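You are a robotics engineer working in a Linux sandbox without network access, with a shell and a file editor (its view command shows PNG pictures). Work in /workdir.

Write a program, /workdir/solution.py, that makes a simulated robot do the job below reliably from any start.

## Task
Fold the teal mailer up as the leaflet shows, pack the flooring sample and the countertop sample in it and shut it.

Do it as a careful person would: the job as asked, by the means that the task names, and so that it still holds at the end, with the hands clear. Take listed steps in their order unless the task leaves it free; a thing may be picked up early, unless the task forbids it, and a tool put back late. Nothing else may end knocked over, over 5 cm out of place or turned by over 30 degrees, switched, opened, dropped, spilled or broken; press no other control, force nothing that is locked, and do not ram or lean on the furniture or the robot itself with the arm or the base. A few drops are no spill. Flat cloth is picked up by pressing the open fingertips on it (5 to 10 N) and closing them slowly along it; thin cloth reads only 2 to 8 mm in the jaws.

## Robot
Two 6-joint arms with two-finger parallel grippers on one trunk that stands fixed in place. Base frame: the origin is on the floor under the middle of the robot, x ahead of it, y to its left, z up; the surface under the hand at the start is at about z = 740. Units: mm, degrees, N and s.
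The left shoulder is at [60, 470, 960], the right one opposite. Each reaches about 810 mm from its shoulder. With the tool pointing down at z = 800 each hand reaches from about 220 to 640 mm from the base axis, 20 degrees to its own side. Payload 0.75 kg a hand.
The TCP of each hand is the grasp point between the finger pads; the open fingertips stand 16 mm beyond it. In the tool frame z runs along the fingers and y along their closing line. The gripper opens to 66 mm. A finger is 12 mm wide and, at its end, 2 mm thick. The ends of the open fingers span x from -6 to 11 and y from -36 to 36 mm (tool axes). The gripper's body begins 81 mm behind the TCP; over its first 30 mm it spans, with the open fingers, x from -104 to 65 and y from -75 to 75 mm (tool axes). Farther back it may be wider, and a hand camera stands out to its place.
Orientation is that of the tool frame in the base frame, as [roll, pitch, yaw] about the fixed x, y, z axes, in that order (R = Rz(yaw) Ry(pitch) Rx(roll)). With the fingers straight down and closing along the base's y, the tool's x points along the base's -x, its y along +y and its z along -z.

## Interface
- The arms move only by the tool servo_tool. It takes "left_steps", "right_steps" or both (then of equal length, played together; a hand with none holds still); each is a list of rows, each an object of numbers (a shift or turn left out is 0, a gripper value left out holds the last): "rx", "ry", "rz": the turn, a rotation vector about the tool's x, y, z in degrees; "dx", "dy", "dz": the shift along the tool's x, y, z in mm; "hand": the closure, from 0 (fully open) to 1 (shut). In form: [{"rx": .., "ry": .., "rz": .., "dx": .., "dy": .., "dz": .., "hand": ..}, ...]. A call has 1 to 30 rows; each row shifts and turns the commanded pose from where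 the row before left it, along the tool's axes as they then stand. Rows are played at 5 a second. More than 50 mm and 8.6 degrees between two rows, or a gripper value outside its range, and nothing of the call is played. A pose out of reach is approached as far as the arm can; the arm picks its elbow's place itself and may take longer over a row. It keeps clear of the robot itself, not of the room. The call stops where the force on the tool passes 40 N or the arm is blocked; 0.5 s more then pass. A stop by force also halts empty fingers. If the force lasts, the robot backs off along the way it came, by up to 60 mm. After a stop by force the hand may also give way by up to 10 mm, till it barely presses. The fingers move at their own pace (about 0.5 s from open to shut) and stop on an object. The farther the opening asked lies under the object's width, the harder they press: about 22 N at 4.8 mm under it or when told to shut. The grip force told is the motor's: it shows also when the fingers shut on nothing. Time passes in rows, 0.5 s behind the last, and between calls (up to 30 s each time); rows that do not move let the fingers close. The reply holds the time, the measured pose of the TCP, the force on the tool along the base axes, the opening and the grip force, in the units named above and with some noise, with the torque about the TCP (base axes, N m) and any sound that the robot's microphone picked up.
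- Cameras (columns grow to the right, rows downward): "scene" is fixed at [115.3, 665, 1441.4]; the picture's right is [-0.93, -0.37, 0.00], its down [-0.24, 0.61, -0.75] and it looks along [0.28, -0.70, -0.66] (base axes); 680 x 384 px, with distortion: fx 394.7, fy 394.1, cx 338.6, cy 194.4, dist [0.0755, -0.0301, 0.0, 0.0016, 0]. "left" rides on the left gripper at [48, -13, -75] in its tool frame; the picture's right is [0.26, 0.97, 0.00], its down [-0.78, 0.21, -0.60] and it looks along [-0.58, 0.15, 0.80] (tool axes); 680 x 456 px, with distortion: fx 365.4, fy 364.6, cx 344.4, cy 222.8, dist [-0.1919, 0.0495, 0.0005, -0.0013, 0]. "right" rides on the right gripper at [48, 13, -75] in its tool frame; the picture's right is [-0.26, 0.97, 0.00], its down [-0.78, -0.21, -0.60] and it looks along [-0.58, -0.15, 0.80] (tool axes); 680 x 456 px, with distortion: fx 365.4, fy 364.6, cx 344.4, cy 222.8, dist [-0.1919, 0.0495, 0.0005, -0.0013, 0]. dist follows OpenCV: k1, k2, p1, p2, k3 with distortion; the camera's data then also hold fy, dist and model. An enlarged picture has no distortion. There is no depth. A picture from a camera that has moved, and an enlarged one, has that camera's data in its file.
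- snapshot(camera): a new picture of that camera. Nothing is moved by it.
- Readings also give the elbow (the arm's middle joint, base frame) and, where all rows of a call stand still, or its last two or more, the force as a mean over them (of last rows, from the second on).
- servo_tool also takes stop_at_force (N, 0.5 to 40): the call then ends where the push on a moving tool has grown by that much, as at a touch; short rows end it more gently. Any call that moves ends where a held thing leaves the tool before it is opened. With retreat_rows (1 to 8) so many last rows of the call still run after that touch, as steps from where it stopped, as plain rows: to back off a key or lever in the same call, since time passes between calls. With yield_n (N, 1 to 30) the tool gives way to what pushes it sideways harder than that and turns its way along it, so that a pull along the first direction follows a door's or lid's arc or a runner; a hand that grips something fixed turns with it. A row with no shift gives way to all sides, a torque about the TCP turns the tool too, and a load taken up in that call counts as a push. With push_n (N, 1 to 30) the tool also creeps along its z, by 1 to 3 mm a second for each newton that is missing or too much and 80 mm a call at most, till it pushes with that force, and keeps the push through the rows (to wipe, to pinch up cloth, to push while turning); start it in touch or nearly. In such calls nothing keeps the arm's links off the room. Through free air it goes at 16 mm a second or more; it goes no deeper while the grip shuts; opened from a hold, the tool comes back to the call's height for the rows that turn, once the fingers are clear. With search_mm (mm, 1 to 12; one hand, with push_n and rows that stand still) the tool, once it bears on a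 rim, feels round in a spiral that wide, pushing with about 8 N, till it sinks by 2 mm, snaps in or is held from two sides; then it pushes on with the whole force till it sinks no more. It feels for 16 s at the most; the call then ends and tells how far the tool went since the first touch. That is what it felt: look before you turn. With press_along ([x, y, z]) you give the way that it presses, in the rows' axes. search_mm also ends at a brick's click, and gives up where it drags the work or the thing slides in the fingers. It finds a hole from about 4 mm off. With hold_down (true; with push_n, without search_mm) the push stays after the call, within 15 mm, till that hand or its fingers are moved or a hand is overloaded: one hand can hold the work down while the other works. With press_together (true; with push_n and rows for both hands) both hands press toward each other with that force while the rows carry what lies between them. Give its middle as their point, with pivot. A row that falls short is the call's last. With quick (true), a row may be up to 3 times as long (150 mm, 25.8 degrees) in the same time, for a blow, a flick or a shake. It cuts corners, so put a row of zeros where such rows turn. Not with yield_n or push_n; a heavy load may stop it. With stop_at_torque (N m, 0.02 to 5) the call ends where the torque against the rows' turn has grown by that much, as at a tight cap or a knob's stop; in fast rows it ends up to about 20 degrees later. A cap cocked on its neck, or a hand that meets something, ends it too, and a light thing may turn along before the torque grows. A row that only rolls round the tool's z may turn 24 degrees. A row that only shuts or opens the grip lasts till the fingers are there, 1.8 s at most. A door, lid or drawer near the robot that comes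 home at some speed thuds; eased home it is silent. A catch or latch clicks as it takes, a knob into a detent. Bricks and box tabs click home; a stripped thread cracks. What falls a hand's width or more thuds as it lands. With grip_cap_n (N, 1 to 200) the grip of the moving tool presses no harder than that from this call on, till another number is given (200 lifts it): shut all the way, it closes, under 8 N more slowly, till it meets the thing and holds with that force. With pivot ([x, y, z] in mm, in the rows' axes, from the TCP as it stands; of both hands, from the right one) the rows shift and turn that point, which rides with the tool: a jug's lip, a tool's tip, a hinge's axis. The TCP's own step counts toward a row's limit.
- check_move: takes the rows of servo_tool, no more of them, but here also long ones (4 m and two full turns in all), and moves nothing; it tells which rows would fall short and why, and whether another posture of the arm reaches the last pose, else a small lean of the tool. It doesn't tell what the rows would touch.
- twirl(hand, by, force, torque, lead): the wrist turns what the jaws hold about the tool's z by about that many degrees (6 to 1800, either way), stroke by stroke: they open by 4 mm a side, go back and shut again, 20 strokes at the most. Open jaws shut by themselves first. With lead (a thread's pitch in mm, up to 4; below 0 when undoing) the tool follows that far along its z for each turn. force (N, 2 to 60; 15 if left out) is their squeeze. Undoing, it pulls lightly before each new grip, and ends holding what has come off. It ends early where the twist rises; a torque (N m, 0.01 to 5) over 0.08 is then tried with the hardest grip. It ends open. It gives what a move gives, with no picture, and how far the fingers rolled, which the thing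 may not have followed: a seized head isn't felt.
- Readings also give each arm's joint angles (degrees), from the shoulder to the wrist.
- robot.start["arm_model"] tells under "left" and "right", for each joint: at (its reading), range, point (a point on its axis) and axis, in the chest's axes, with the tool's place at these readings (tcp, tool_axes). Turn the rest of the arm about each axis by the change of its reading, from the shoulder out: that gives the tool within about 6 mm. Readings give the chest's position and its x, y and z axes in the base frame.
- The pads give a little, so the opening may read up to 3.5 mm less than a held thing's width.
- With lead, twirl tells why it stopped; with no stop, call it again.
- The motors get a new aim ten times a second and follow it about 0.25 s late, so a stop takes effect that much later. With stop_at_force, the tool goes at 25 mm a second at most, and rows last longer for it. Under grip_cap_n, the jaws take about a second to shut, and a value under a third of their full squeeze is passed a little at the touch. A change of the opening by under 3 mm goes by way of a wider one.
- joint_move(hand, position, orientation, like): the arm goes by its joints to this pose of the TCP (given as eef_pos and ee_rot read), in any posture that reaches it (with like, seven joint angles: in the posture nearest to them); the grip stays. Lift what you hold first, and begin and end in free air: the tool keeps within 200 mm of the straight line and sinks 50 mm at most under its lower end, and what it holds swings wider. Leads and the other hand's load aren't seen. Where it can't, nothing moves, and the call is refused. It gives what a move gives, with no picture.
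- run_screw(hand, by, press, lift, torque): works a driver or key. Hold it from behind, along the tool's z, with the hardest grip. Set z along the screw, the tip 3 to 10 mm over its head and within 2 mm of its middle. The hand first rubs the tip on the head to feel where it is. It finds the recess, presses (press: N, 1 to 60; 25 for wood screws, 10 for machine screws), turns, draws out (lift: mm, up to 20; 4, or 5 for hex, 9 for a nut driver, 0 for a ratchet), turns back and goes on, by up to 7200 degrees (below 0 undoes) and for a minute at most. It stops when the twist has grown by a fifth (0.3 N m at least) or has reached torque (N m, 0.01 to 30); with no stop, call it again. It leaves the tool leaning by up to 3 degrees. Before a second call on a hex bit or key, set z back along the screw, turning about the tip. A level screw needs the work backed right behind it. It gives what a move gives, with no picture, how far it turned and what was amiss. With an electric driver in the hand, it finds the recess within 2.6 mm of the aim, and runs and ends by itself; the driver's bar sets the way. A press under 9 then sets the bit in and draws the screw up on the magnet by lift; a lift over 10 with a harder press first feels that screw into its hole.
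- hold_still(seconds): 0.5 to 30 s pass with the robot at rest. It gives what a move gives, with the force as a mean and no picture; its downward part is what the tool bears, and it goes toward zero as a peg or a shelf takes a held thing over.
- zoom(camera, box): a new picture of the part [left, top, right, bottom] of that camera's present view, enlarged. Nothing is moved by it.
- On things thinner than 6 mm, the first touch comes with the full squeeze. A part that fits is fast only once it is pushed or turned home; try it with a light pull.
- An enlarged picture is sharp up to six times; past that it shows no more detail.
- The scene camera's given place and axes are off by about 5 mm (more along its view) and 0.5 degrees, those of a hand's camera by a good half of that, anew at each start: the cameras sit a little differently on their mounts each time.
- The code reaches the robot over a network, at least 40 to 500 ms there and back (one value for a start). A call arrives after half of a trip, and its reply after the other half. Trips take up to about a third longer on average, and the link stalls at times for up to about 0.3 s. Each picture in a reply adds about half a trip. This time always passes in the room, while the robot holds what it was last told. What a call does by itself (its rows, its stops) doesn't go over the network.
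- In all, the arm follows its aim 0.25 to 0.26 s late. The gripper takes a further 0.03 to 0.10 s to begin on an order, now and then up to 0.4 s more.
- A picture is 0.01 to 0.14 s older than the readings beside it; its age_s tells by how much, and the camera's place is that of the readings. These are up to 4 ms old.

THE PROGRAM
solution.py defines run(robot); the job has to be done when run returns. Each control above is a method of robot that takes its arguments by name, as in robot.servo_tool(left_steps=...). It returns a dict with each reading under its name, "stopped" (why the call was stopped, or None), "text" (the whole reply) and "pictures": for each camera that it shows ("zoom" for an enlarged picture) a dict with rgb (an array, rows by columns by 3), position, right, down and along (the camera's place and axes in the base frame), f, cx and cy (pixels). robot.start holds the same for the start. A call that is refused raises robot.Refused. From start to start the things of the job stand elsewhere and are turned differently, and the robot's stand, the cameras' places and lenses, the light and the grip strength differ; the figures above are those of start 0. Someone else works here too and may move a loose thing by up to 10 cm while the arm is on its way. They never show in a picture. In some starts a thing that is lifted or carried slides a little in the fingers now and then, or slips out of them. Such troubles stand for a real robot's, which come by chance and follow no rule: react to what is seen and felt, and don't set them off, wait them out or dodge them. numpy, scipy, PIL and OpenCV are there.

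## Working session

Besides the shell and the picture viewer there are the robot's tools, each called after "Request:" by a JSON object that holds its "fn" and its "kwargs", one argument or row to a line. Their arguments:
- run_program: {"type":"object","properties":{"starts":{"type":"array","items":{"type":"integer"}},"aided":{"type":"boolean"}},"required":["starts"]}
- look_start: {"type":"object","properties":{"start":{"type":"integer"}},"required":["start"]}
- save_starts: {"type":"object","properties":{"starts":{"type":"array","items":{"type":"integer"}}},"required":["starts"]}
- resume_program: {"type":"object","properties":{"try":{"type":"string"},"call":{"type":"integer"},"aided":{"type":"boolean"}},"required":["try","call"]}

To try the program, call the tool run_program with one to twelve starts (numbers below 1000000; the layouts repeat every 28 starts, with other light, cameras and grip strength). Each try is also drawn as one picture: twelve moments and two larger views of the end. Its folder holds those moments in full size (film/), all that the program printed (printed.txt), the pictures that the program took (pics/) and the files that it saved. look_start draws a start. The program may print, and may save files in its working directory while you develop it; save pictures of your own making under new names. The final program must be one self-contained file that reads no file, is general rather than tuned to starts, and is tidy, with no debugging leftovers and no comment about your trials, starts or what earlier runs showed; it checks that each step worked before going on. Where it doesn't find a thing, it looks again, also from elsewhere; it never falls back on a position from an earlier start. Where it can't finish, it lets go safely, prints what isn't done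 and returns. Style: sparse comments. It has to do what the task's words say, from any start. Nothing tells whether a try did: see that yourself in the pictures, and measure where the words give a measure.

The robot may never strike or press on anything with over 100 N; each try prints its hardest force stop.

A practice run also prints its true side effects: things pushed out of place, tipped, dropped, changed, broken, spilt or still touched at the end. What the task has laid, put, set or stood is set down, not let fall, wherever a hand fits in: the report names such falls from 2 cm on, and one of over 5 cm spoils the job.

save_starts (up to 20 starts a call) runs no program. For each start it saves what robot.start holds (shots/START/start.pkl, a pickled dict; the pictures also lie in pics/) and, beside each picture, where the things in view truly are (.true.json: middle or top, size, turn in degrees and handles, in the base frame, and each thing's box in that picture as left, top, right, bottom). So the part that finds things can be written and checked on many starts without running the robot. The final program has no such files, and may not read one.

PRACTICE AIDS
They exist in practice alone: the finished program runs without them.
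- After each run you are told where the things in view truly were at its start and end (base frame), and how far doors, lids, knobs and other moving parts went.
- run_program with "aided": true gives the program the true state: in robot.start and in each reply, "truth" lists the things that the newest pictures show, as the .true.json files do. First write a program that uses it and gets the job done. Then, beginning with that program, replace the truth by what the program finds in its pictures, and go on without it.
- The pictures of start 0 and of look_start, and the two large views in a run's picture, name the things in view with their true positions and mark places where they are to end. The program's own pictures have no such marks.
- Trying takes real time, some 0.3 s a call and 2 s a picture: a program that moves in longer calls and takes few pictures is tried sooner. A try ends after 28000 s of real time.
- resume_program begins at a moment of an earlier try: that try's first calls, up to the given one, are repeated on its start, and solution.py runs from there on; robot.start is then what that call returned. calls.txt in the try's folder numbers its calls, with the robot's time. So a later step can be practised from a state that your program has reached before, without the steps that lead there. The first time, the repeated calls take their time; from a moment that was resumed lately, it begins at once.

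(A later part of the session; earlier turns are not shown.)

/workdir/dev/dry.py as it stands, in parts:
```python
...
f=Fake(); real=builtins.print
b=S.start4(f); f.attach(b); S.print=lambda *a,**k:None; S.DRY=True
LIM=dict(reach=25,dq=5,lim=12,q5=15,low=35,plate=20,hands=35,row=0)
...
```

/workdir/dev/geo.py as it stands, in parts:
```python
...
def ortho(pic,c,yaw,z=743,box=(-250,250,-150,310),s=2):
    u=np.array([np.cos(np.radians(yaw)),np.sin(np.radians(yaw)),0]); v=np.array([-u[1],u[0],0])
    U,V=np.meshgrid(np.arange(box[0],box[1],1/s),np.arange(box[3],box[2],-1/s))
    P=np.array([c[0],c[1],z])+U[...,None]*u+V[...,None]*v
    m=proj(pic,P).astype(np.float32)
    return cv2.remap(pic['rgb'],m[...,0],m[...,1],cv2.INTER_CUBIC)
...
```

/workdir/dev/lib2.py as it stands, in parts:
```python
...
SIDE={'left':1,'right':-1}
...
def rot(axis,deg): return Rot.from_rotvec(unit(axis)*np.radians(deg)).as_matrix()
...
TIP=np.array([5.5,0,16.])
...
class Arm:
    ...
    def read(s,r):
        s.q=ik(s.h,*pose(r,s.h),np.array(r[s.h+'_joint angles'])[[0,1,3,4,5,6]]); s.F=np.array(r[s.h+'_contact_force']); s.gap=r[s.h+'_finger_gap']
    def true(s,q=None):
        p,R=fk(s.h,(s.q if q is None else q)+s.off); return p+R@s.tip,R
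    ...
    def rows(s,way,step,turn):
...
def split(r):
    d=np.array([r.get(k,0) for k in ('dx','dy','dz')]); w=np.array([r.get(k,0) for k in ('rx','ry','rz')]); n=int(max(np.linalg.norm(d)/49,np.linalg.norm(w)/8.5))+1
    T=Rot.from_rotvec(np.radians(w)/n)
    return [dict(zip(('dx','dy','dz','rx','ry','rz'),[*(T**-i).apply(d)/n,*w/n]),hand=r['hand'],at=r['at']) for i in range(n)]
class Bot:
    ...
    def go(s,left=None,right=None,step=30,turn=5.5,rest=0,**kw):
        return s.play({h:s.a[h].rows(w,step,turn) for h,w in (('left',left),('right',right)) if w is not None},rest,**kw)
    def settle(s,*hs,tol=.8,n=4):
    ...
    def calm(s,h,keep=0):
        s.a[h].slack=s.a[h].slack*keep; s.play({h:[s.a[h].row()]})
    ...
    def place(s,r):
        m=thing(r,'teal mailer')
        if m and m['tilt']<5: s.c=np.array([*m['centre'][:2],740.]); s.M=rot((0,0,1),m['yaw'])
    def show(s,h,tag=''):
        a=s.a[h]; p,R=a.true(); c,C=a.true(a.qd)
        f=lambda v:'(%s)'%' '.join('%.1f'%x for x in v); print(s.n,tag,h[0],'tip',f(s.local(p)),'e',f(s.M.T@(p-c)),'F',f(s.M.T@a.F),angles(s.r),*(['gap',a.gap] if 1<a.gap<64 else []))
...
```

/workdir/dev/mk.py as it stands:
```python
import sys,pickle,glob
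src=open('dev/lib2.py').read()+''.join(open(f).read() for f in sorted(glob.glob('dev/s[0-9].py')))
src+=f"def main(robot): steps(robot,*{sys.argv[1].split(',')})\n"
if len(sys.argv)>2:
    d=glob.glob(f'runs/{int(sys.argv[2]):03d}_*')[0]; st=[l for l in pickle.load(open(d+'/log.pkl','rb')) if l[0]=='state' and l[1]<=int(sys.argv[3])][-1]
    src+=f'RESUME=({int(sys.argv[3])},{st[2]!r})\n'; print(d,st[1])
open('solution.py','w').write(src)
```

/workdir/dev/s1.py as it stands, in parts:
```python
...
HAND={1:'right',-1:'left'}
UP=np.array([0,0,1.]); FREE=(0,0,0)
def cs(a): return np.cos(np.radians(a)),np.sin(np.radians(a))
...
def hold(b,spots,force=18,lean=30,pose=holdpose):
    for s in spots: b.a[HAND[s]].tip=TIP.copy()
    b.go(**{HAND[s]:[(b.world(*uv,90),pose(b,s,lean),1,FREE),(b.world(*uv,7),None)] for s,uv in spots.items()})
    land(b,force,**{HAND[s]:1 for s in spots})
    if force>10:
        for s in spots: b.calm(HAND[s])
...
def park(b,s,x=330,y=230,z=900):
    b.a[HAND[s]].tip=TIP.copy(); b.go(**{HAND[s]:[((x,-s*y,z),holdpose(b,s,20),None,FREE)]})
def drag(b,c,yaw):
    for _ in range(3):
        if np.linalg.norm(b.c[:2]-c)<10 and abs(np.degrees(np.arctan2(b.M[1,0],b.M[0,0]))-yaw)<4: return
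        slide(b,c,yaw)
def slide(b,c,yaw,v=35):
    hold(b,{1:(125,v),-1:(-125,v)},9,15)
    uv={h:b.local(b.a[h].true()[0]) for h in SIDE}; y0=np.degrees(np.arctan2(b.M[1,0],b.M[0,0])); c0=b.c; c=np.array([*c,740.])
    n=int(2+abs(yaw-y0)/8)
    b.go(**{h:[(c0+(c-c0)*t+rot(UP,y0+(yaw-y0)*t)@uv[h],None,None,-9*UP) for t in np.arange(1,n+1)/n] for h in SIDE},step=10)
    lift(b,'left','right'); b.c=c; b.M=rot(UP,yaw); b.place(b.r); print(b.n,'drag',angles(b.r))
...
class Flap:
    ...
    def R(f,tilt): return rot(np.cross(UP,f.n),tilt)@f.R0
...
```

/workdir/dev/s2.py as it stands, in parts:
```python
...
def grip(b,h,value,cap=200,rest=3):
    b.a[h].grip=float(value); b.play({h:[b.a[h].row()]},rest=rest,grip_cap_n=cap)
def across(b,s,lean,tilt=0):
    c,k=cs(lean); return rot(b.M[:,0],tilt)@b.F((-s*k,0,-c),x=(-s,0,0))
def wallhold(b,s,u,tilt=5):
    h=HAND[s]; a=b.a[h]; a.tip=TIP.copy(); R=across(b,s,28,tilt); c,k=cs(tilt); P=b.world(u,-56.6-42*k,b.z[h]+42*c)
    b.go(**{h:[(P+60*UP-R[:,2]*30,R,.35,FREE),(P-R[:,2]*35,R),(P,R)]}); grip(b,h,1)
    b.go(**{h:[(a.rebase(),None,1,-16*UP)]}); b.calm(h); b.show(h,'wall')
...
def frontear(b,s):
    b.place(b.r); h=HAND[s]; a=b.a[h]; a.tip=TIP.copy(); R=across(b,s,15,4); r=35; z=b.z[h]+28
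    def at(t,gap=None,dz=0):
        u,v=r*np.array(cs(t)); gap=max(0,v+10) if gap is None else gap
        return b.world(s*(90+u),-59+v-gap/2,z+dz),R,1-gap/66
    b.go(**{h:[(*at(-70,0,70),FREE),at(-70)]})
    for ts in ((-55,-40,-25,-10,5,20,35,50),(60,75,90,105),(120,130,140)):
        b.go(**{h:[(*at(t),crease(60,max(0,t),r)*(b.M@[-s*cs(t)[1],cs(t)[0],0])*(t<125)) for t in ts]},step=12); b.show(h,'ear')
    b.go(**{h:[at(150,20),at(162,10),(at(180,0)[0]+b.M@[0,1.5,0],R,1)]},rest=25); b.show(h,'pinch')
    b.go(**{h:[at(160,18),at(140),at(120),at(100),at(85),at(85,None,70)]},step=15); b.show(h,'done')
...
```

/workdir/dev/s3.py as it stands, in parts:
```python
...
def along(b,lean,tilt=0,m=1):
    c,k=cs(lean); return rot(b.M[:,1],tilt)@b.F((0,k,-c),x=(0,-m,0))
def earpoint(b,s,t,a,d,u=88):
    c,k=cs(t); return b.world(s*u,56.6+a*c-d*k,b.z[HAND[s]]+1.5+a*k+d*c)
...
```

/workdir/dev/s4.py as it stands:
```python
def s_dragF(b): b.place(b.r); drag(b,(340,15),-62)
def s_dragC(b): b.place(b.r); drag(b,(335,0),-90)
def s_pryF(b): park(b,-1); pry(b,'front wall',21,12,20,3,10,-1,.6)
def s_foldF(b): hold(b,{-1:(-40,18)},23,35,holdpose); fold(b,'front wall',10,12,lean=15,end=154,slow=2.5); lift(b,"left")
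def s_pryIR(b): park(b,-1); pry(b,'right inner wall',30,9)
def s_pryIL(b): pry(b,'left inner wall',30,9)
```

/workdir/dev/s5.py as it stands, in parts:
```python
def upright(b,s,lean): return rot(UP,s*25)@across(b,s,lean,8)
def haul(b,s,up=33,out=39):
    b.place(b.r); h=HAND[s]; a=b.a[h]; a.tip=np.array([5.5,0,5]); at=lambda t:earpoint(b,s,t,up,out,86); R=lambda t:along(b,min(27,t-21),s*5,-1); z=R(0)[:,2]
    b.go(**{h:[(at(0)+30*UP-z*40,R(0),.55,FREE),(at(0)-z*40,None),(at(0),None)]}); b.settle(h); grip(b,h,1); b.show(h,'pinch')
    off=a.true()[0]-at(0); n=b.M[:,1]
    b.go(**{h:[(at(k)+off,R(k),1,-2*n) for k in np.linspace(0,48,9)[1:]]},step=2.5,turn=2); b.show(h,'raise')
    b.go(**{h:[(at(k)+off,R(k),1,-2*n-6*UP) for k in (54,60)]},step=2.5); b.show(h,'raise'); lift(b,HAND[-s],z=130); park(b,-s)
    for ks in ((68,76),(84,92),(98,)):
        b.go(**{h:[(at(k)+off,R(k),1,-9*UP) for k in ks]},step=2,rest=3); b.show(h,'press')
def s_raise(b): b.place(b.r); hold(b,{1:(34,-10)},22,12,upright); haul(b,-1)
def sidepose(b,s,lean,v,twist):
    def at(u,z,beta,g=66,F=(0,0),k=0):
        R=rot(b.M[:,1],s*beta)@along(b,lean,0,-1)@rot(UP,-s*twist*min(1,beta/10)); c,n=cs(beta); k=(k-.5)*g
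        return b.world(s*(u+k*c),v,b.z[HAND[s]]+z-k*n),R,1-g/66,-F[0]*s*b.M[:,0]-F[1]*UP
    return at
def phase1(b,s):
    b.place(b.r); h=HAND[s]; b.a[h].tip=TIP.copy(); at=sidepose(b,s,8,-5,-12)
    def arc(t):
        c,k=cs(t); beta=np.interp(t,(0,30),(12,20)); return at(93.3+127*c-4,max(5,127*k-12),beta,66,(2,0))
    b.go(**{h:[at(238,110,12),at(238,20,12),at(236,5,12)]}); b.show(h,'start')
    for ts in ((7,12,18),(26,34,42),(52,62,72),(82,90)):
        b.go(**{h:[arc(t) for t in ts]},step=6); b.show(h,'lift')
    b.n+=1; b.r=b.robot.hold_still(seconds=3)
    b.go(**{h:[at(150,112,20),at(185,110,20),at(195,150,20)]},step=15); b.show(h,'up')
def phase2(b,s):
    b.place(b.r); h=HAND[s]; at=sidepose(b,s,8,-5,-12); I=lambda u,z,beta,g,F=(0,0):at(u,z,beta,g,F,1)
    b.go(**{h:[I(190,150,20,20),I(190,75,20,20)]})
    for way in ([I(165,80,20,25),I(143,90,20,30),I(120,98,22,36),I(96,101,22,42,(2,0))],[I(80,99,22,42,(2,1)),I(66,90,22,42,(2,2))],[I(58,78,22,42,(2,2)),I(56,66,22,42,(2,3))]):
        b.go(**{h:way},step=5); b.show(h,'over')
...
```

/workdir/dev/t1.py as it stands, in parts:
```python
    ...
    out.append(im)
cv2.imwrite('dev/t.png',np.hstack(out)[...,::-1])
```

```bash
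cd /workdir && python3 - <<'E'
s=open('dev/s1.py').read()
s=s.replace("hold(b,{1:(125,v),-1:(-125,v)},9,15)","hold(b,{1:(125,v),-1:(-125,v)},10,15)").replace("None,None,-9*UP) for t in np.arange(1,n+1)/n] for h in SIDE},step=10)","None,None,-15*UP) for t in np.arange(1,n+1)/n] for h in SIDE},step=10)")
open('dev/s1.py','w').write(s)
s=open('dev/s2.py').read()
s=s.replace("def wallhold(b,s,u,tilt=5)","def wallhold(b,s,u,tilt=0)").replace("R=across(b,s,15,4)","R=across(b,s,15,2)")
open('dev/s2.py','w').write(s)
s=open('dev/s4.py').read()
s=s.replace("drag(b,(335,0),-90)","drag(b,(295,40),-90)")
open('dev/s4.py','w').write(s)
s=open('dev/s5.py').read()
a=s.index("def haul"); e=s.index("def sidepose")
s=s[:a]+'''def haul(b,s,up=42,out=33,lean=-48,end=91):
    b.place(b.r); h=HAND[s]; a=b.a[h]; a.tip=TIP.copy(); at=lambda t:earpoint(b,s,t,up,out,87); R=lambda t:along(b,lean+t,0,-1); z=R(0)[:,2]
    b.go(**{h:[(at(0)+30*UP-z*40,R(0),.55,FREE),(at(0)-z*40,None),(at(0),None)]}); b.settle(h); grip(b,h,1); b.show(h,'pinch')
    off=a.true()[0]-at(0)
    for ks in np.array_split(np.linspace(0,end,13)[1:],3):
        b.go(**{h:[(at(k)+off,R(k),1,-4*UP) for k in ks]},step=2.5,turn=2); b.show(h,'raise')
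    b.calm(h); b.show(h,'calm')
def s_raise(b): park(b,1); haul(b,-1)
'''+s[e:]
s=s.replace("[at(150,112,20),at(185,110,20),at(195,150,20)]","[at(150,112,20),at(185,110,20),at(200,140,20)]").replace("[I(190,150,20,20),I(190,75,20,20)]","[I(205,140,20,20),I(215,110,20,20),I(210,70,20,20)]")
open('dev/s5.py','w').write(s)
E
python3 dev/mk.py dragC && python3 dev/dry.py dragC,earR,earL,pryIR,raise,p1R,p2R,stR 2>&1 | tail -12
```

```text
dragC calls 0 8 5s 
Traceback (most recent call last):
  File "/workdir/dev/dry.py", line 49, in <module>
    f.m={}; t=f.t; c=b.n; getattr(S,'s_'+n)(b)
                          ~~~~~~~~~~~~~~~~~^^^
  File "/workdir/solution.py", line 302, in s_earR
    def s_earR(b): b.place(b.r); wallhold(b,-1,-45); frontear(b,1); letgo(b,'left'); b.watch()
                                 ~~~~~~~~^^^^^^^^^^
  File "/workdir/solution.py", line 287, in wallhold
    h=HAND[s]; a=b.a[h]; a.tip=TIP.copy(); R=across(b,s,28,tilt); c,k=cs(tilt); P=b.world(u,-56.6-42*k,b.z[h]+42*c)
                                                                                                       ~~~^^^
KeyError: 'left'
```

```bash
cd /workdir && sed -i 's/^b=S.start4(f); f.attach(b)/S.RESUME=None; b=S.start4(f); b.z=dict(left=0,right=0); f.attach(b)/' dev/dry.py && python3 dev/dry.py dragC,earR,earL,pryIR,raise,p1R,p2R,stR 2>&1 | tail -12
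```

```text
dragC calls 0 8 5s 
earR calls 8 20 21s lplate=11@19 rplate=5@18
earL calls 20 33 22s lplate=7@31 rplate=9@32
pryIR calls 33 47 18s 
raise calls 47 55 19s lplate=-19@55 lreach=-3@50 ldq=2@50 llim2=-10@50
p1R calls 55 63 20s lplate=-19@56 rplate=6@58
p2R calls 63 67 9s lplate=-19@64
stR calls 67 74 7s lplate=-19@68 hands=12@69
```

```bash
cd /workdir && sed -i 's/drag(b,(295,40),-90)/drag(b,(335,20),-76)/' dev/s4.py && sed -i 's/def haul(b,s,up=42,out=33,lean=-48,end=91)/def haul(b,s,up=47,out=25,lean=-46,end=91)/; s/R=lambda t:along(b,lean+t,0,-1); z=R(0)/R=lambda t:along(b,lean+t,0,1); z=R(0)/' dev/s5.py && python3 dev/mk.py dragC && python3 dev/dry.py dragC,earR,earL,pryIR,raise,p1R,p2R,stR 2>&1 | tail -12
```

```text
dragC calls 0 8 5s 
earR calls 8 20 21s lq5=14@9 lplate=10@19
earL calls 20 33 23s llim6=5@26 lplate=7@31
pryIR calls 33 47 19s 
raise calls 47 54 14s llow=28@49 lreach=-3@49 ldq=-7@49 llim2=-10@49
p1R calls 54 62 21s 
p2R calls 62 66 9s rlim6=8@63
stR calls 66 73 7s hands=12@68
```

```bash
cd /workdir && python3 - <<'E'
s=open('dev/s5.py').read()
s=s.replace("[(at(0)+30*UP-z*40,R(0),.55,FREE),(at(0)-z*40,None),(at(0),None)]","[(at(0)+70*UP,R(35),.55,FREE),(at(0)+25*UP,None),(at(0),R(0))]")
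open('dev/s5.py','w').write(s)
E
python3 dev/mk.py dragC,earR,earL,pryIR,raise,p1R,p2R,stR 56 100 && python3 dev/dry.py dragC,raise 2>&1 | tail -12
```

```text
runs/056_start4 100
dragC calls 0 8 5s 
raise calls 8 15 15s llow=28@10 lreach=9@10 llim2=-1@10
```

```bash
cd /workdir && sed -i 's/drag(b,(335,20),-76)/drag(b,(320,28),-76)/' dev/s4.py && python3 dev/mk.py dragC,earR,earL,pryIR,raise,p1R,p2R,stR 56 100 && python3 dev/dry.py dragC,earR,earL,pryIR,raise,p1R,p2R,stR 2>&1 | tail -12
```

```text
runs/056_start4 100
dragC calls 0 8 5s 
earR calls 8 20 21s lq5=12@9 lplate=10@19 rplate=13@13
earL calls 20 33 23s llim6=3@26 lplate=7@31
pryIR calls 33 47 18s 
raise calls 47 54 14s llow=28@49 llim2=6@49
p1R calls 54 62 21s 
p2R calls 62 66 9s rlim6=10@63
stR calls 66 73 7s hands=12@68
```

Request:
{"fn": "resume_program", "kwargs": {
  "try": "056_start4",
  "call": 100,
  "aided": true
}}

```text
start 4: the program ran to its end; ended at 277 s after 32 calls; force stops 0; side effects: mailer front is still touched; picture: runs/057_start4/film.png
truly, at the start (base frame, mm): teal mailer middle [339.0, 38.0, 741.0], turned -89.0 degrees; flooring sample middle [428.0, -337.0, 748.0], turned 99.0 degrees; teal mailer inside top [343.0, 38.0, 743.0], turned -89.0 degrees; countertop sample middle [332.0, 350.0, 748.0], turned 54.0 degrees; teal mailer left back ear middle [425.0, 155.0, 741.0], turned to 0.0 degrees (shut 90.0, open 0.0); teal mailer left wall top middle [337.0, 200.0, 741.0], turned to 0.0 degrees (shut 90.0, open 0.0); teal mailer left inner wall middle [336.0, 235.0, 741.0], turned to 0.0 degrees (shut 90.0, open 0.0); teal mailer left outer wall middle [337.0, 164.0, 741.0], turned to -0.0 degrees (shut 90.0, open 0.0); teal mailer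 left lid wing middle [514.0, 147.0, 741.0], turned to 0.0 degrees (shut 90.0, open 0.0); teal mailer right wall top middle [341.0, -124.0, 741.0], turned to 0.0 degrees (shut 90.0, open 0.0); teal mailer back wall middle [428.0, 40.0, 741.0], turned to -0.0 degrees (shut 90.0, open 0.0); teal mailer right outer wall middle [341.0, -88.0, 741.0], turned to -0.0 degrees (shut 90.0, open 0.0); teal mailer right inner wall middle [342.0, -159.0, 741.0], turned to 0.0 degrees (shut 90.0, open 0.0); teal mailer left front ear middle [250.0, 152.0, 741.0], turned to -0.0 degrees (shut 90.0, open 0.0); teal mailer lid middle [515.0, 41.0, 741.0], turned to -0.0 degrees (shut 90.0, open 0.0); teal mailer right front ear middle [253.0, -78.0, 741.0], turned to -0.0 degrees (shut 90.0, open 0.0)
truly, at the end (base frame, mm): teal mailer middle [329.0, 24.0, 742.0], turned -76.0 degrees; flooring sample middle [428.0, -337.0, 748.0], turned 99.0 degrees; teal mailer inside top [333.0, 25.0, 743.0], turned -76.0 degrees; countertop sample middle [332.0, 350.0, 748.0], turned 54.0 degrees; teal mailer left front ear middle [237.0, 117.0, 773.0], turned to -23.3 degrees (shut 90.0, open 0.0); teal mailer right front ear middle [320.0, -66.0, 773.0], turned to 100.2 degrees (shut 90.0, open 0.0); teal mailer front wall middle [274.0, 10.0, 774.0], turned to 90.3 degrees (shut 90.0, open 0.0); teal mailer right outer wall middle [360.0, -98.0, 742.0], turned to 0.0 degrees (shut 90.0, open 0.0); teal mailer left outer wall middle [298.0, 146.0, 742.0], turned to 0.0 degrees (shut 90.0, open 0.0); teal mailer left wall top middle [289.0, 181.0, 742.0], turned to 0.5 degrees (shut 90.0, open 0.0); teal mailer right wall top middle [369.0, -132.0, 742.0], turned to 0.6 degrees (shut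 90.0, open 0.0); teal mailer left inner wall middle [280.0, 215.0, 742.0], turned to -0.0 degrees (shut 90.0, open 0.0); teal mailer right back ear middle [435.0, -36.0, 766.0], turned to 101.8 degrees (shut 90.0, open 0.0); teal mailer right inner wall middle [378.0, -167.0, 742.0], turned to -0.1 degrees (shut 90.0, open 0.0); teal mailer back wall middle [415.0, 47.0, 742.0], turned to -0.0 degrees (shut 90.0, open 0.0); teal mailer left back ear middle [393.0, 128.0, 766.0], turned to 101.6 degrees (shut 90.0, open 0.0)
truly, parts that move: teal mailer left back ear turns from 90 (shut) to 0 (open) degrees: 0 at the start, 0 to 106.1 on the way, 101.6 at the end; teal mailer left wall top turns from 90 (shut) to 0 (open) degrees: 0 at the start, 0 to 0.5 on the way, 0.5 at the end; teal mailer left inner wall turns from 90 (shut) to 0 (open) degrees: 0 at the start, 0 to 0 on the way, -0 at the end; teal mailer left outer wall turns from 90 (shut) to 0 (open) degrees: -0 at the start, -0 to 0.4 on the way, 0 at the end; teal mailer left lid wing turns from 90 (shut) to 0 (open) degrees: 0 at the start, 0 to 0.2 on the way, 0.2 at the end; teal mailer right wall top turns from 90 (shut) to 0 (open) degrees: 0 at the start, 0 to 0.7 on the way, 0.6 at the end; teal mailer back wall turns from 90 (shut) to 0 (open) degrees: -0 at the start, -0.1 to 0.1 on the way, -0 at the end; teal mailer right outer wall turns from 90 (shut) to 0 (open) degrees: -0 at the start, -0 to 0.2 on the way, 0 at the end
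== dragC from call 100
107 drag M331,26,742/-72/0 fw=90 lbe=102 rbe=102 rfe=-23 rwt=1
114 drag M326,26,742/-74/0 fw=90 lbe=102 rbe=102 rfe=-23 rwt=1
== earR from call 114
118 wall l tip (-40.8 -56.4 41.7) e (-0.0 0.3 -0.4) F (-4.1 -0.9 9.7) M326,25,742/-74/0 fw=89 lbe=102 rbe=102 rfe=-23 rwt=1 gap 2.1
120 ear r tip (111.1 -46.3 24.9) e (-1.4 4.3 -0.6) F (7.0 -6.8 1.2) M327,25,742/-74/0 fw=90 lbe=102 rbe=102 rfe=62 rwt=1 gap 37.4
121 ear r tip (76.6 -46.1 25.2) e (-4.4 1.0 -0.3) F (6.4 -7.5 2.0) M327,25,742/-74/0 fw=90 lbe=102 rbe=102 rfe=118 rwt=1 gap 43.6
122 ear r tip (62.4 -49.3 24.0) e (-0.7 3.4 -1.5) F (6.9 -7.0 1.4) M327,25,742/-74/0 fw=90 lbe=102 rbe=102 rfe=144 rwt=1 gap 32.8
123 pinch r tip (54.8 -54.7 24.1) e (-0.2 2.8 -1.4) F (-4.6 5.1 -2.6) M326,23,742/-75/0 fw=89 lbe=102 rbe=102 rfe=172 rwt=1 gap 7.2
124 done r tip (92.3 -43.0 93.3) e (-0.8 3.5 -2.3) F (0.2 -0.7 -5.0) M326,23,742/-75/0 fw=89 lbe=102 rbe=102 rfe=100 rwt=1 gap 44.1
    M326,23,742/-75/0 fw=90 lbe=102 rbe=102 rfe=100 rwt=1
== earL from call 126
131 wall r tip (36.3 -53.0 37.0) e (-0.1 0.2 -0.2) F (4.1 -5.6 12.1) M329,24,742/-76/0 fw=90 lbe=102 rbe=102 rfe=100 rwt=1 gap 2.0
  !! 132 None ["left hand out of reach, approached as far as the arm can: row 22 (row 22: the arm would meet the robot's body; short by 23.0 mm and 0.0 degrees)"]
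FAIL AssertionError() [('steps', 279), ('s_earL', 303), ('frontear', 297), ('go', 112), ('play', 98)]
real 88
```

```bash
cd /workdir && head -50 runs/057_start4/printed.txt
```

```text
== dragC from call 100
107 drag M331,26,742/-72/0 fw=90 lbe=102 rbe=102 rfe=-23 rwt=1
114 drag M326,26,742/-74/0 fw=90 lbe=102 rbe=102 rfe=-23 rwt=1
== earR from call 114
118 wall l tip (-40.8 -56.4 41.7) e (-0.0 0.3 -0.4) F (-4.1 -0.9 9.7) M326,25,742/-74/0 fw=89 lbe=102 rbe=102 rfe=-23 rwt=1 gap 2.1
120 ear r tip (111.1 -46.3 24.9) e (-1.4 4.3 -0.6) F (7.0 -6.8 1.2) M327,25,742/-74/0 fw=90 lbe=102 rbe=102 rfe=62 rwt=1 gap 37.4
121 ear r tip (76.6 -46.1 25.2) e (-4.4 1.0 -0.3) F (6.4 -7.5 2.0) M327,25,742/-74/0 fw=90 lbe=102 rbe=102 rfe=118 rwt=1 gap 43.6
122 ear r tip (62.4 -49.3 24.0) e (-0.7 3.4 -1.5) F (6.9 -7.0 1.4) M327,25,742/-74/0 fw=90 lbe=102 rbe=102 rfe=144 rwt=1 gap 32.8
123 pinch r tip (54.8 -54.7 24.1) e (-0.2 2.8 -1.4) F (-4.6 5.1 -2.6) M326,23,742/-75/0 fw=89 lbe=102 rbe=102 rfe=172 rwt=1 gap 7.2
124 done r tip (92.3 -43.0 93.3) e (-0.8 3.5 -2.3) F (0.2 -0.7 -5.0) M326,23,742/-75/0 fw=89 lbe=102 rbe=102 rfe=100 rwt=1 gap 44.1
    M326,23,742/-75/0 fw=90 lbe=102 rbe=102 rfe=100 rwt=1
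== earL from call 126
131 wall r tip (36.3 -53.0 37.0) e (-0.1 0.2 -0.2) F (4.1 -5.6 12.1) M329,24,742/-76/0 fw=90 lbe=102 rbe=102 rfe=100 rwt=1 gap 2.0
  !! 132 None ["left hand out of reach, approached as far as the arm can: row 22 (row 22: the arm would meet the robot's body; short by 23.0 mm and 0.0 degrees)"]
FAIL AssertionError() [('steps', 279), ('s_earL', 303), ('frontear', 297), ('go', 112), ('play', 98)]
real 88
```

```bash
cd /workdir && cat dev/geo.py && cat dev/ov.py && python3 -c "
import pickle
st=pickle.load(open('shots/4/start.pkl','rb')); print(st.keys()); print(st['arm_model']['left'])
print(open('shots/4/pics/000_scene.true.json').read()[:1500])"; ls shots/4 shots/4/pics
```

```text
import numpy as np, cv2, pickle
from scipy.spatial.transform import Rotation as Rot
np.set_printoptions(precision=1,suppress=True,linewidth=200)
def proj(pic,P):
    P=np.asarray(P,float); C=np.c_[pic['right'],pic['down'],pic['along']]
    q=(P-pic['position'])@C; x=q[...,0]/q[...,2]; y=q[...,1]/q[...,2]
    if 'dist' in pic:
        k1,k2,p1,p2,k3=pic['dist']; r2=x*x+y*y; g=1+k1*r2+k2*r2*r2+k3*r2**3
        x,y=x*g+2*p1*x*y+p2*(r2+2*x*x), y*g+p1*(r2+2*y*y)+2*p2*x*y
    return np.stack([pic['f']*x+pic['cx'],pic.get('fy',pic['f'])*y+pic['cy']],-1)
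def ortho(pic,c,yaw,z=743,box=(-250,250,-150,310),s=2):
    u=np.array([np.cos(np.radians(yaw)),np.sin(np.radians(yaw)),0]); v=np.array([-u[1],u[0],0])
    U,V=np.meshgrid(np.arange(box[0],box[1],1/s),np.arange(box[3],box[2],-1/s))
    P=np.array([c[0],c[1],z])+U[...,None]*u+V[...,None]*v
    m=proj(pic,P).astype(np.float32)
    return cv2.remap(pic['rgb'],m[...,0],m[...,1],cv2.INTER_CUBIC)
from scipy.ndimage import map_coordinates
from scipy.optimize import least_squares
HALF=[(10.5,-121.6),(90,-121.6),(90,-119),(114.5,-118.8),(140.2,-103.5),(140.2,-61),None,(143,-58),(158.3,-58),(158.3,-53.8),(226,-51.2),(226,-43),None,(226,-17),(226,17),None,(226,43),(226,51.2),(158.3,53.8),(158.3,58),(143,58),None,(140.2,61),(140.2,103.5),(114.5,118.5),(100,118.5),None,(100,129),(111,137.3),(122.5,149.5),(136.5,169),(136.5,204),(81.8,225),(81.8,231),(77,231),(77,268),(74.5,277),(70.3,283),(64.6,287.4),(56,290),(0,290)]
def samples(step=4):
    P=[];N=[]
    for a,b in zip(HALF,HALF[1:]):
        if a is None or b is None: continue
        a=np.array(a,float);b=np.array(b,float);L=np.linalg.norm(b-a)
        if L<7: continue
        t=(b-a)/L;n=np.array([t[1],-t[0]]);k=max(1,int((L-3)/step))
        for s in (np.arange(k)+.5)/k*(L-3)+1.5:
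            for m in (1,-1): P.append((a+t*s)*[m,1]);N.append(n*[m,1])
    return np.array(P),np.array(N)
def tealness(rgb):
    f=rgb.astype(np.float32)+6
    return np.log(f[...,1]/f[...,0])
def camfix(pic,x):
    R=Rot.from_rotvec(np.radians(x[3:6])).as_matrix()
    q=dict(pic); q['position']=pic['position']+x[:3]
    C=np.c_[pic['right'],pic['down'],pic['along']]; u,_,vt=np.linalg.svd(C); C=R@u@vt
    q['right'],q['down'],q['along']=C.T
    return q
def fitcam(pic,c,yaw,x=None,ztop=742.6):
    P,N=samples(); a=np.radians(yaw); M=np.array([[np.cos(a),np.sin(a),0],[-np.sin(a),np.cos(a),0]])
    W=P@M+[c[0],c[1],ztop]; Nw=N@M
    T=cv2.GaussianBlur(tealness(pic['rgb']),(0,0),.8); V=cv2.GaussianBlur(pic['rgb'].astype(np.float32).mean(2),(0,0),.8)
    h,w=T.shape; x=np.zeros(6) if x is None else x
    for rad in (45,35,25,15,10,6,4,3,3):
        q=camfix(pic,x); p=proj(q,W); t=proj(q,W+np.cross([0,0,1],Nw))-p; t/=np.linalg.norm(t,axis=1)[:,None]
        n=np.c_[t[:,1],-t[:,0]]; n*=np.sign(((proj(q,W+Nw)-p)*n).sum(1))[:,None]
        s=np.arange(-rad-4,rad+4.1,.5); S=p[:,None]+n[:,None]*s[None,:,None]
        t=map_coordinates(T,[S[...,1],S[...,0]],order=1,cval=np.nan); v=map_coordinates(V,[S[...,1],S[...,0]],order=1,cval=np.nan)
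        g=t[:,6:-10]-t[:,10:-6]; ok=(t[:,:-16]>.5)&(t[:,16:]<.35)&(v[:,16:]>.85*v[:,:-16])
        g=np.where(ok,np.nan_to_num(g),0); k=g.argmax(1); good=g.max(1)>.12
        E=(p+n*s[8:-8][k][:,None])[good]; n=n[good]; Wg=W[good]
        f=lambda x: np.r_[((proj(camfix(pic,x),Wg)-E)*n).sum(1),x[:3]/(8 if rad<12 else 1),x[3:]/5]
        r=least_squares(f,x,loss='cauchy',f_scale=max(.7,rad/5)); x=r.x
    fitcam.last=(Wg,E,n,np.nonzero(good)[0],r.fun[:-6])
    return x,good.sum(),np.median(np.abs(r.fun[:-6]))
def fk(side,q):
    """q degrees (6). returns tcp, R, joint points, joint axes"""
    sg=1 if side=='left' else -1
    q=np.radians(q); Rz=lambda a:Rot.from_rotvec([0,0,a]).as_matrix(); Ry=lambda a:Rot.from_rotvec([0,a,0]).as_matrix(); Rx=lambda a:Rot.from_rotvec([a,0,0]).as_matrix()
    p=np.array([60,470*sg,960.]); P=[];A=[]
    R=Rz(-sg*q[0]); P.append(p);A.append(np.array([0,0,-sg*1.]))
    P.append(p);A.append(R[:,1]); R=R@Ry(q[1]); p=p+R@[59.55,0,300]
    P.append(p);A.append(R[:,1]); R=R@Ry(q[2]-np.pi/2); p=p+R@[300,0,0]
    P.append(p);A.append(-sg*R[:,0]); R=R@Rx(-sg*q[3])
    P.append(p);A.append(R[:,1]); R=R@Ry(q[4])
    P.append(p);A.append(-sg*R[:,0]); R=R@Rx(-sg*q[5]); p=p+R@[199.8,0,0]
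    return p,R@np.array([[0,0,1],[0,1,0],[-1,0,0.]]),np.array(P),np.array(A)

def rays(pic,px):
    px=np.asarray(px,float).reshape(-1,1,2); K=np.array([[pic['f'],0,pic['cx']],[0,pic.get('fy',pic['f']),pic['cy']],[0,0,1]])
    n=cv2.undistortPointsIter(px,K,np.asarray(pic.get('dist',np.zeros(5)),float),None,None,(3,50,1e-9)).reshape(-1,2)
    return np.c_[n,np.ones(len(n))]@np.array([pic['right'],pic['down'],pic['along']])
def onplane(pic,px,z):
    d=rays(pic,px); return pic['position']+d*((z-pic['position'][2])/d[:,2])[:,None]
def toolcam(pic,r,h):
    p=np.array(r[h+'_eef_pos']); R=Rot.from_euler('xyz',r[h+'_ee_rot'],degrees=True).as_matrix()
    o=dict(pic); o['position']=R.T@(pic['position']-p)
    for k in ('right','down','along'): o[k]=R.T@pic[k]
    return o
def ik(side,p,R,near):
    sg=1 if side=='left' else -1
    w=p-R[:,2]*199.8-[60,470*sg,960]; a=np.arctan2(w[1],w[0]); r=np.hypot(w[0],w[1]); L1=np.hypot(59.55,300); off=np.arctan2(59.55,300)
    d=np.hypot(r,w[2]); e=np.arccos(np.clip((d*d-L1*L1-9e4)/(600*L1),-1,1))
    q2=np.arctan2(r,w[2])-np.arctan2(300*np.sin(e),L1+300*np.cos(e))-off; q3=e+off
    B=Rot.from_euler('ZY',[a,q2+q3-np.pi/2]).as_matrix(); M=B.T@R@np.array([[0,0,1],[0,1,0],[-1,0,0.]]).T
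    b=np.arccos(np.clip(M[0,0],-1,1)); a4=np.arctan2(M[1,0],-M[2,0]); a6=np.arctan2(M[0,1],M[0,2])
    c=[np.degrees([-sg*a,q2,q3,-sg*x,y,-sg*z]) for x,y,z in ((a4,b,a6),(a4+np.pi,-b,a6+np.pi))]
    c=[near+(k-near+180)%360-180 for k in c]
    return min(c,key=lambda k:np.abs(k-near).sum())
import json,numpy as np,glob
from PIL import Image, ImageDraw
for s in range(28):
    th={}
    for c in ['scene','left','right']:
        for t in json.load(open(f'shots/{s}/pics/000_{c}.true.json'))['things']: th.setdefault(t['name'],t)
    m=[t for n,t in th.items() if n.endswith('mailer')][0]
    ins=[t for n,t in th.items() if n.endswith('inside')]
    print(s,m['name'],m['centre'],m['size'],m['yaw'],ins[0]['size'] if ins else None,'|',[(n,t['centre'],t['size'],t['yaw']) for n,t in th.items() if 'mailer' not in n])
for k in range(2):
    W=Image.new('RGB',(680*3,384*5))
    for i in range(14):
        s=k*14+i
        im=Image.open(f'shots/{s}/pics/000_scene.png').convert('RGB'); ImageDraw.Draw(im).text((5,5),str(s),fill='red',font_size=30)
        W.paste(im,(680*(i%3),384*(i//3)))
    W.save(f'dev/ov{k}.png')
dict_keys(['stopped', 'text', 't', 'left_eef_pos', 'left_ee_rot', 'left_contact_force', 'left_wrist_torque', 'left_finger_gap', 'left_finger_force', 'left_joint angles', 'left_elbow', 'right_eef_pos', 'right_ee_rot', 'right_contact_force', 'right_wrist_torque', 'right_finger_gap', 'right_finger_force', 'right_joint angles', 'right_elbow', 'chest position', 'chest axes', 'pictures', 'arm_model'])
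{'at': [34.16, 18.24, 0.0, 80.32, -0.03, 82.18, 34.08], 'range': [[-175.0, 175.0], [-104.0, 70.0], [0.0, 0.0], [2.0, 178.0], [-175.0, 175.0], [-105.0, 126.0], [-175.0, 175.0]], 'point': [[60.0, 470.0, -48.0], [60.0, 470.0, 0.0], [60.0, 470.0, 0.0], [184.5, 385.5, 266.3], [348.1, 274.4, 236.5], [430.0, 218.9, 221.6], [428.9, 219.7, 116.9]], 'axis': [[0.0, 0.0, -1.0], [0.5616, 0.8274, 0.0], [0.0, 0.0, 0.0], [0.5616, 0.8274, 0.0], [-0.8182, 0.5553, 0.1489], [0.5616, 0.8274, 0.0004], [0.0105, -0.0077, 0.9999]], 'slides': [False, False, False, False, False, False, False], 'tcp': [427.9, 220.4, 21.9], 'tool_axes': [[-1.0, 0.0008, 0.0098], [0.0009, 1.0, 0.0077], [-0.0098, 0.0077, -0.9999]]}
{"time_s": 0.0, "things": [{"name": "teal mailer", "centre": [339.0, 38.0, 741.0], "size": [186.0, 113.0, 3.0], "yaw": -89.0, "tilt": 0, "foot_top_z": [740.0, 743.0], "box": [295, 177, 347, 233]}, {"name": "flooring sample", "centre": [428.0, -337.0, 748.0], "size": [100.0, 48.0, 16.0], "yaw": 99.0, "tilt": 0, "foot_top_z": [740.0, 756.0], "box": [372, 299, 413, 351]}, {"name": "teal mailer inside", "top": [343.0, 38.0, 743.0], "size": [142.0, 86.0], "yaw": -89.0}, {"name": "countertop sample", "centre": [332.0, 350.0, 748.0], "size": [85.0, 52.0, 17.0], "yaw": 54.0, "tilt": 0, "foot_top_z": [740.0, 757.0], "box": [291, 124, 307, 144]}, {"name": "teal mailer left back ear", "centre": [425.0, 155.0, 741.0], "handles": [[421.0, 174.0, 741.0]], "moves": "turns", "axis": [1.0, 0.01, 0.0], "pivot": [427.0, 129.0, 741.0], "now": 0.0, "shut_open": [90.0, 0.0], "box": [331, 166, 353, 176]}, {"name": "teal mailer left wall top", "centre": [337.0, 200.0, 741.0], "moves": "turns", "axis": [1.0, 0.01, 0.0], "pivot": [337.0, 197.0, 741.0], "now": 0.0, "shut_open": [90.0, 0.0], "box": [293, 162, 317, 168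]}, {"name": "teal mailer left inner wall", "centre": [336.0, 235.0, 741.0], "handles": [[336.0, 260.0, 741.0]], "moves": "turns", "axis": [1.0, 0.01, 0.0], "pivot": [337.0, 203.0, 741.0], "now": 0.0, "shut_open": [90.0, 0.0], "box": [290, 148, 322, 166]}, {"name": "teal mailer left outer wall", "centre": [337.0, 164.0, 741.0], "moves": "turns", "axis": [1.0, 0.01, 0.0], "pivot": [338.0, 13
shots/4:
pics
start.pkl

shots/4/pics:
000_left.json
000_left.png
000_left.true.json
000_right.json
000_right.png
000_right.true.json
000_scene.json
000_scene.png
000_scene.true.json
```

```bash
cd /workdir && cat > dev/c1.py <<'E'
import sys,pickle,json; sys.path.insert(0,'dev')
from geo import *
ims=[]
for s in map(int,sys.argv[1].split(',')):
    st=pickle.load(open(f'shots/{s}/start.pkl','rb')); im=ortho(st['pictures']['scene'],(0,0),-90,740,(-600,600,50,850),.42)[...,::-1].copy()
    for x in range(100,801,100): cv2.line(im,(0,int((850-x)*.42)),(im.shape[1],int((850-x)*.42)),(0,0,255) if x in(200,600) else (0,255,255),1)
    cv2.putText(im,str(s),(5,25),0,.9,(0,0,255),2); ims.append(im)
n=4; ims+=[ims[0]*0]*(-len(ims)%n)
cv2.imwrite('dev/t.png',np.vstack([np.hstack(ims[i:i+n]) for i in range(0,len(ims),n)]))
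E
python3 dev/c1.py 0,1,2,3,4,5,6,7,8,9,10,11,12,13,14,15
```

```text
(no output)
```

View /workdir/dev/t.png

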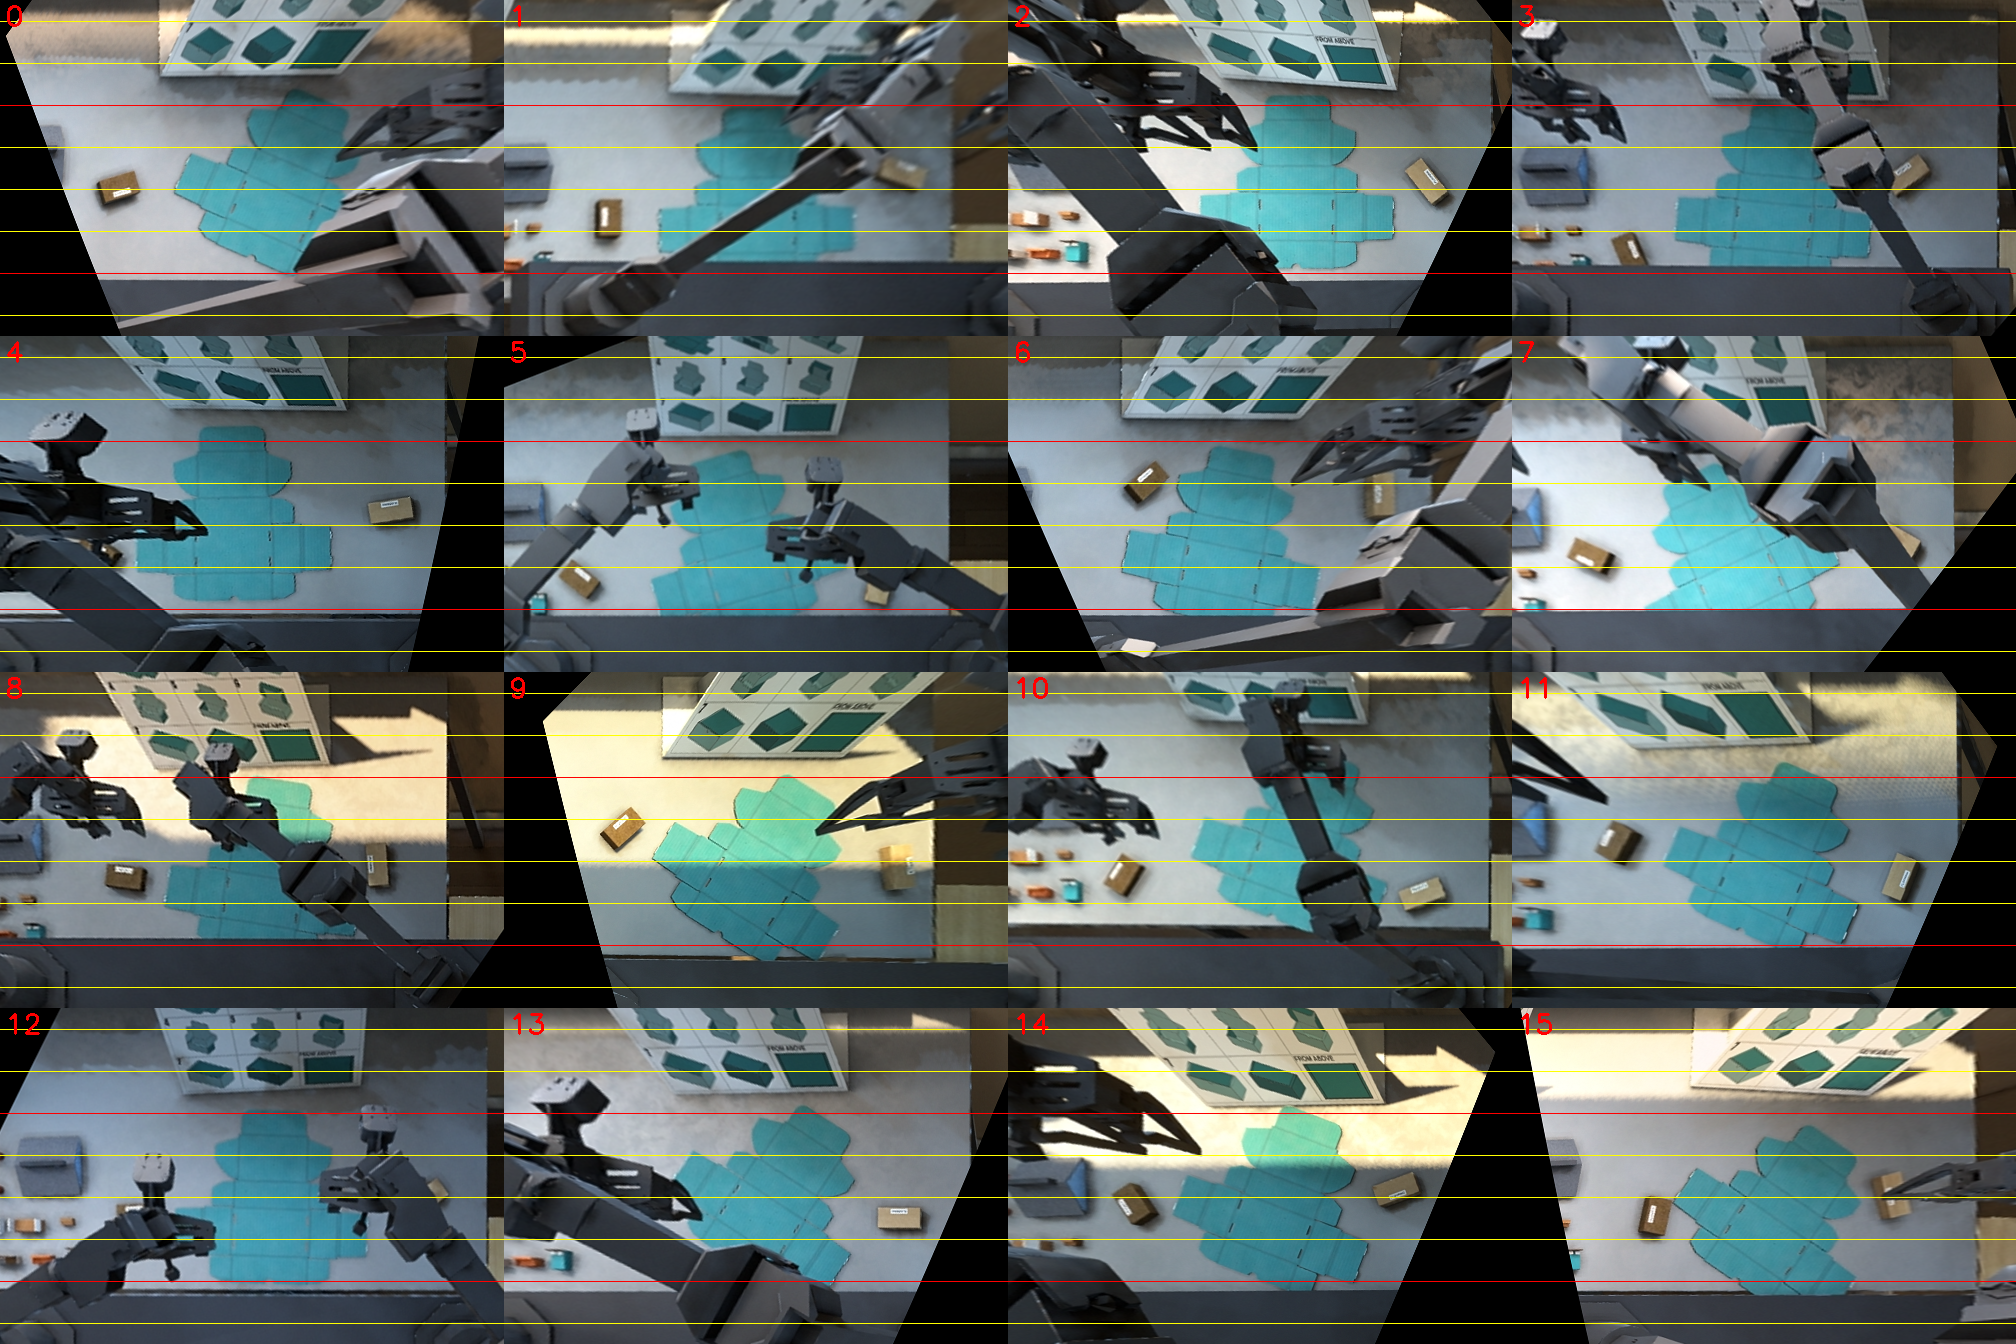

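```bash
cd /workdir
cat > dev/s9.py <<'E'
def s_map(b):
    rng=np.random.default_rng(1); a=b.a['left']; out=[]
    for k in range(150):
        R=rot(UP,rng.uniform(-100,130)*-1)@np.diag([-1.,1,-1]); d=rng.uniform(0,360); R=rot((*cs(d),0),rng.uniform(0,40))@R
        P=np.array([330,rng.uniform(0,200),rng.uniform(745,800)]); rows=[]; p0,R0=a.cmd; way=[(P+[0,0,80],R)]+[(P-[6*i,0,0],R) for i in range(29)]
        for p,R in way:
            rows.append(dict(zip(('dx','dy','dz','rx','ry','rz'),map(float,[*R0.T@(p-p0),*np.degrees(Rot.from_matrix(R0.T@R).as_rotvec())])))); p0,R0=p,R
        r=b.robot.check_move(left_steps=rows); out.append((way,r['text']))
        if k<3: print(r['text'])
    pickle.dump(out,open('map.pkl','wb'))
E
python3 dev/mk.py map
```

```text
(no output)
```

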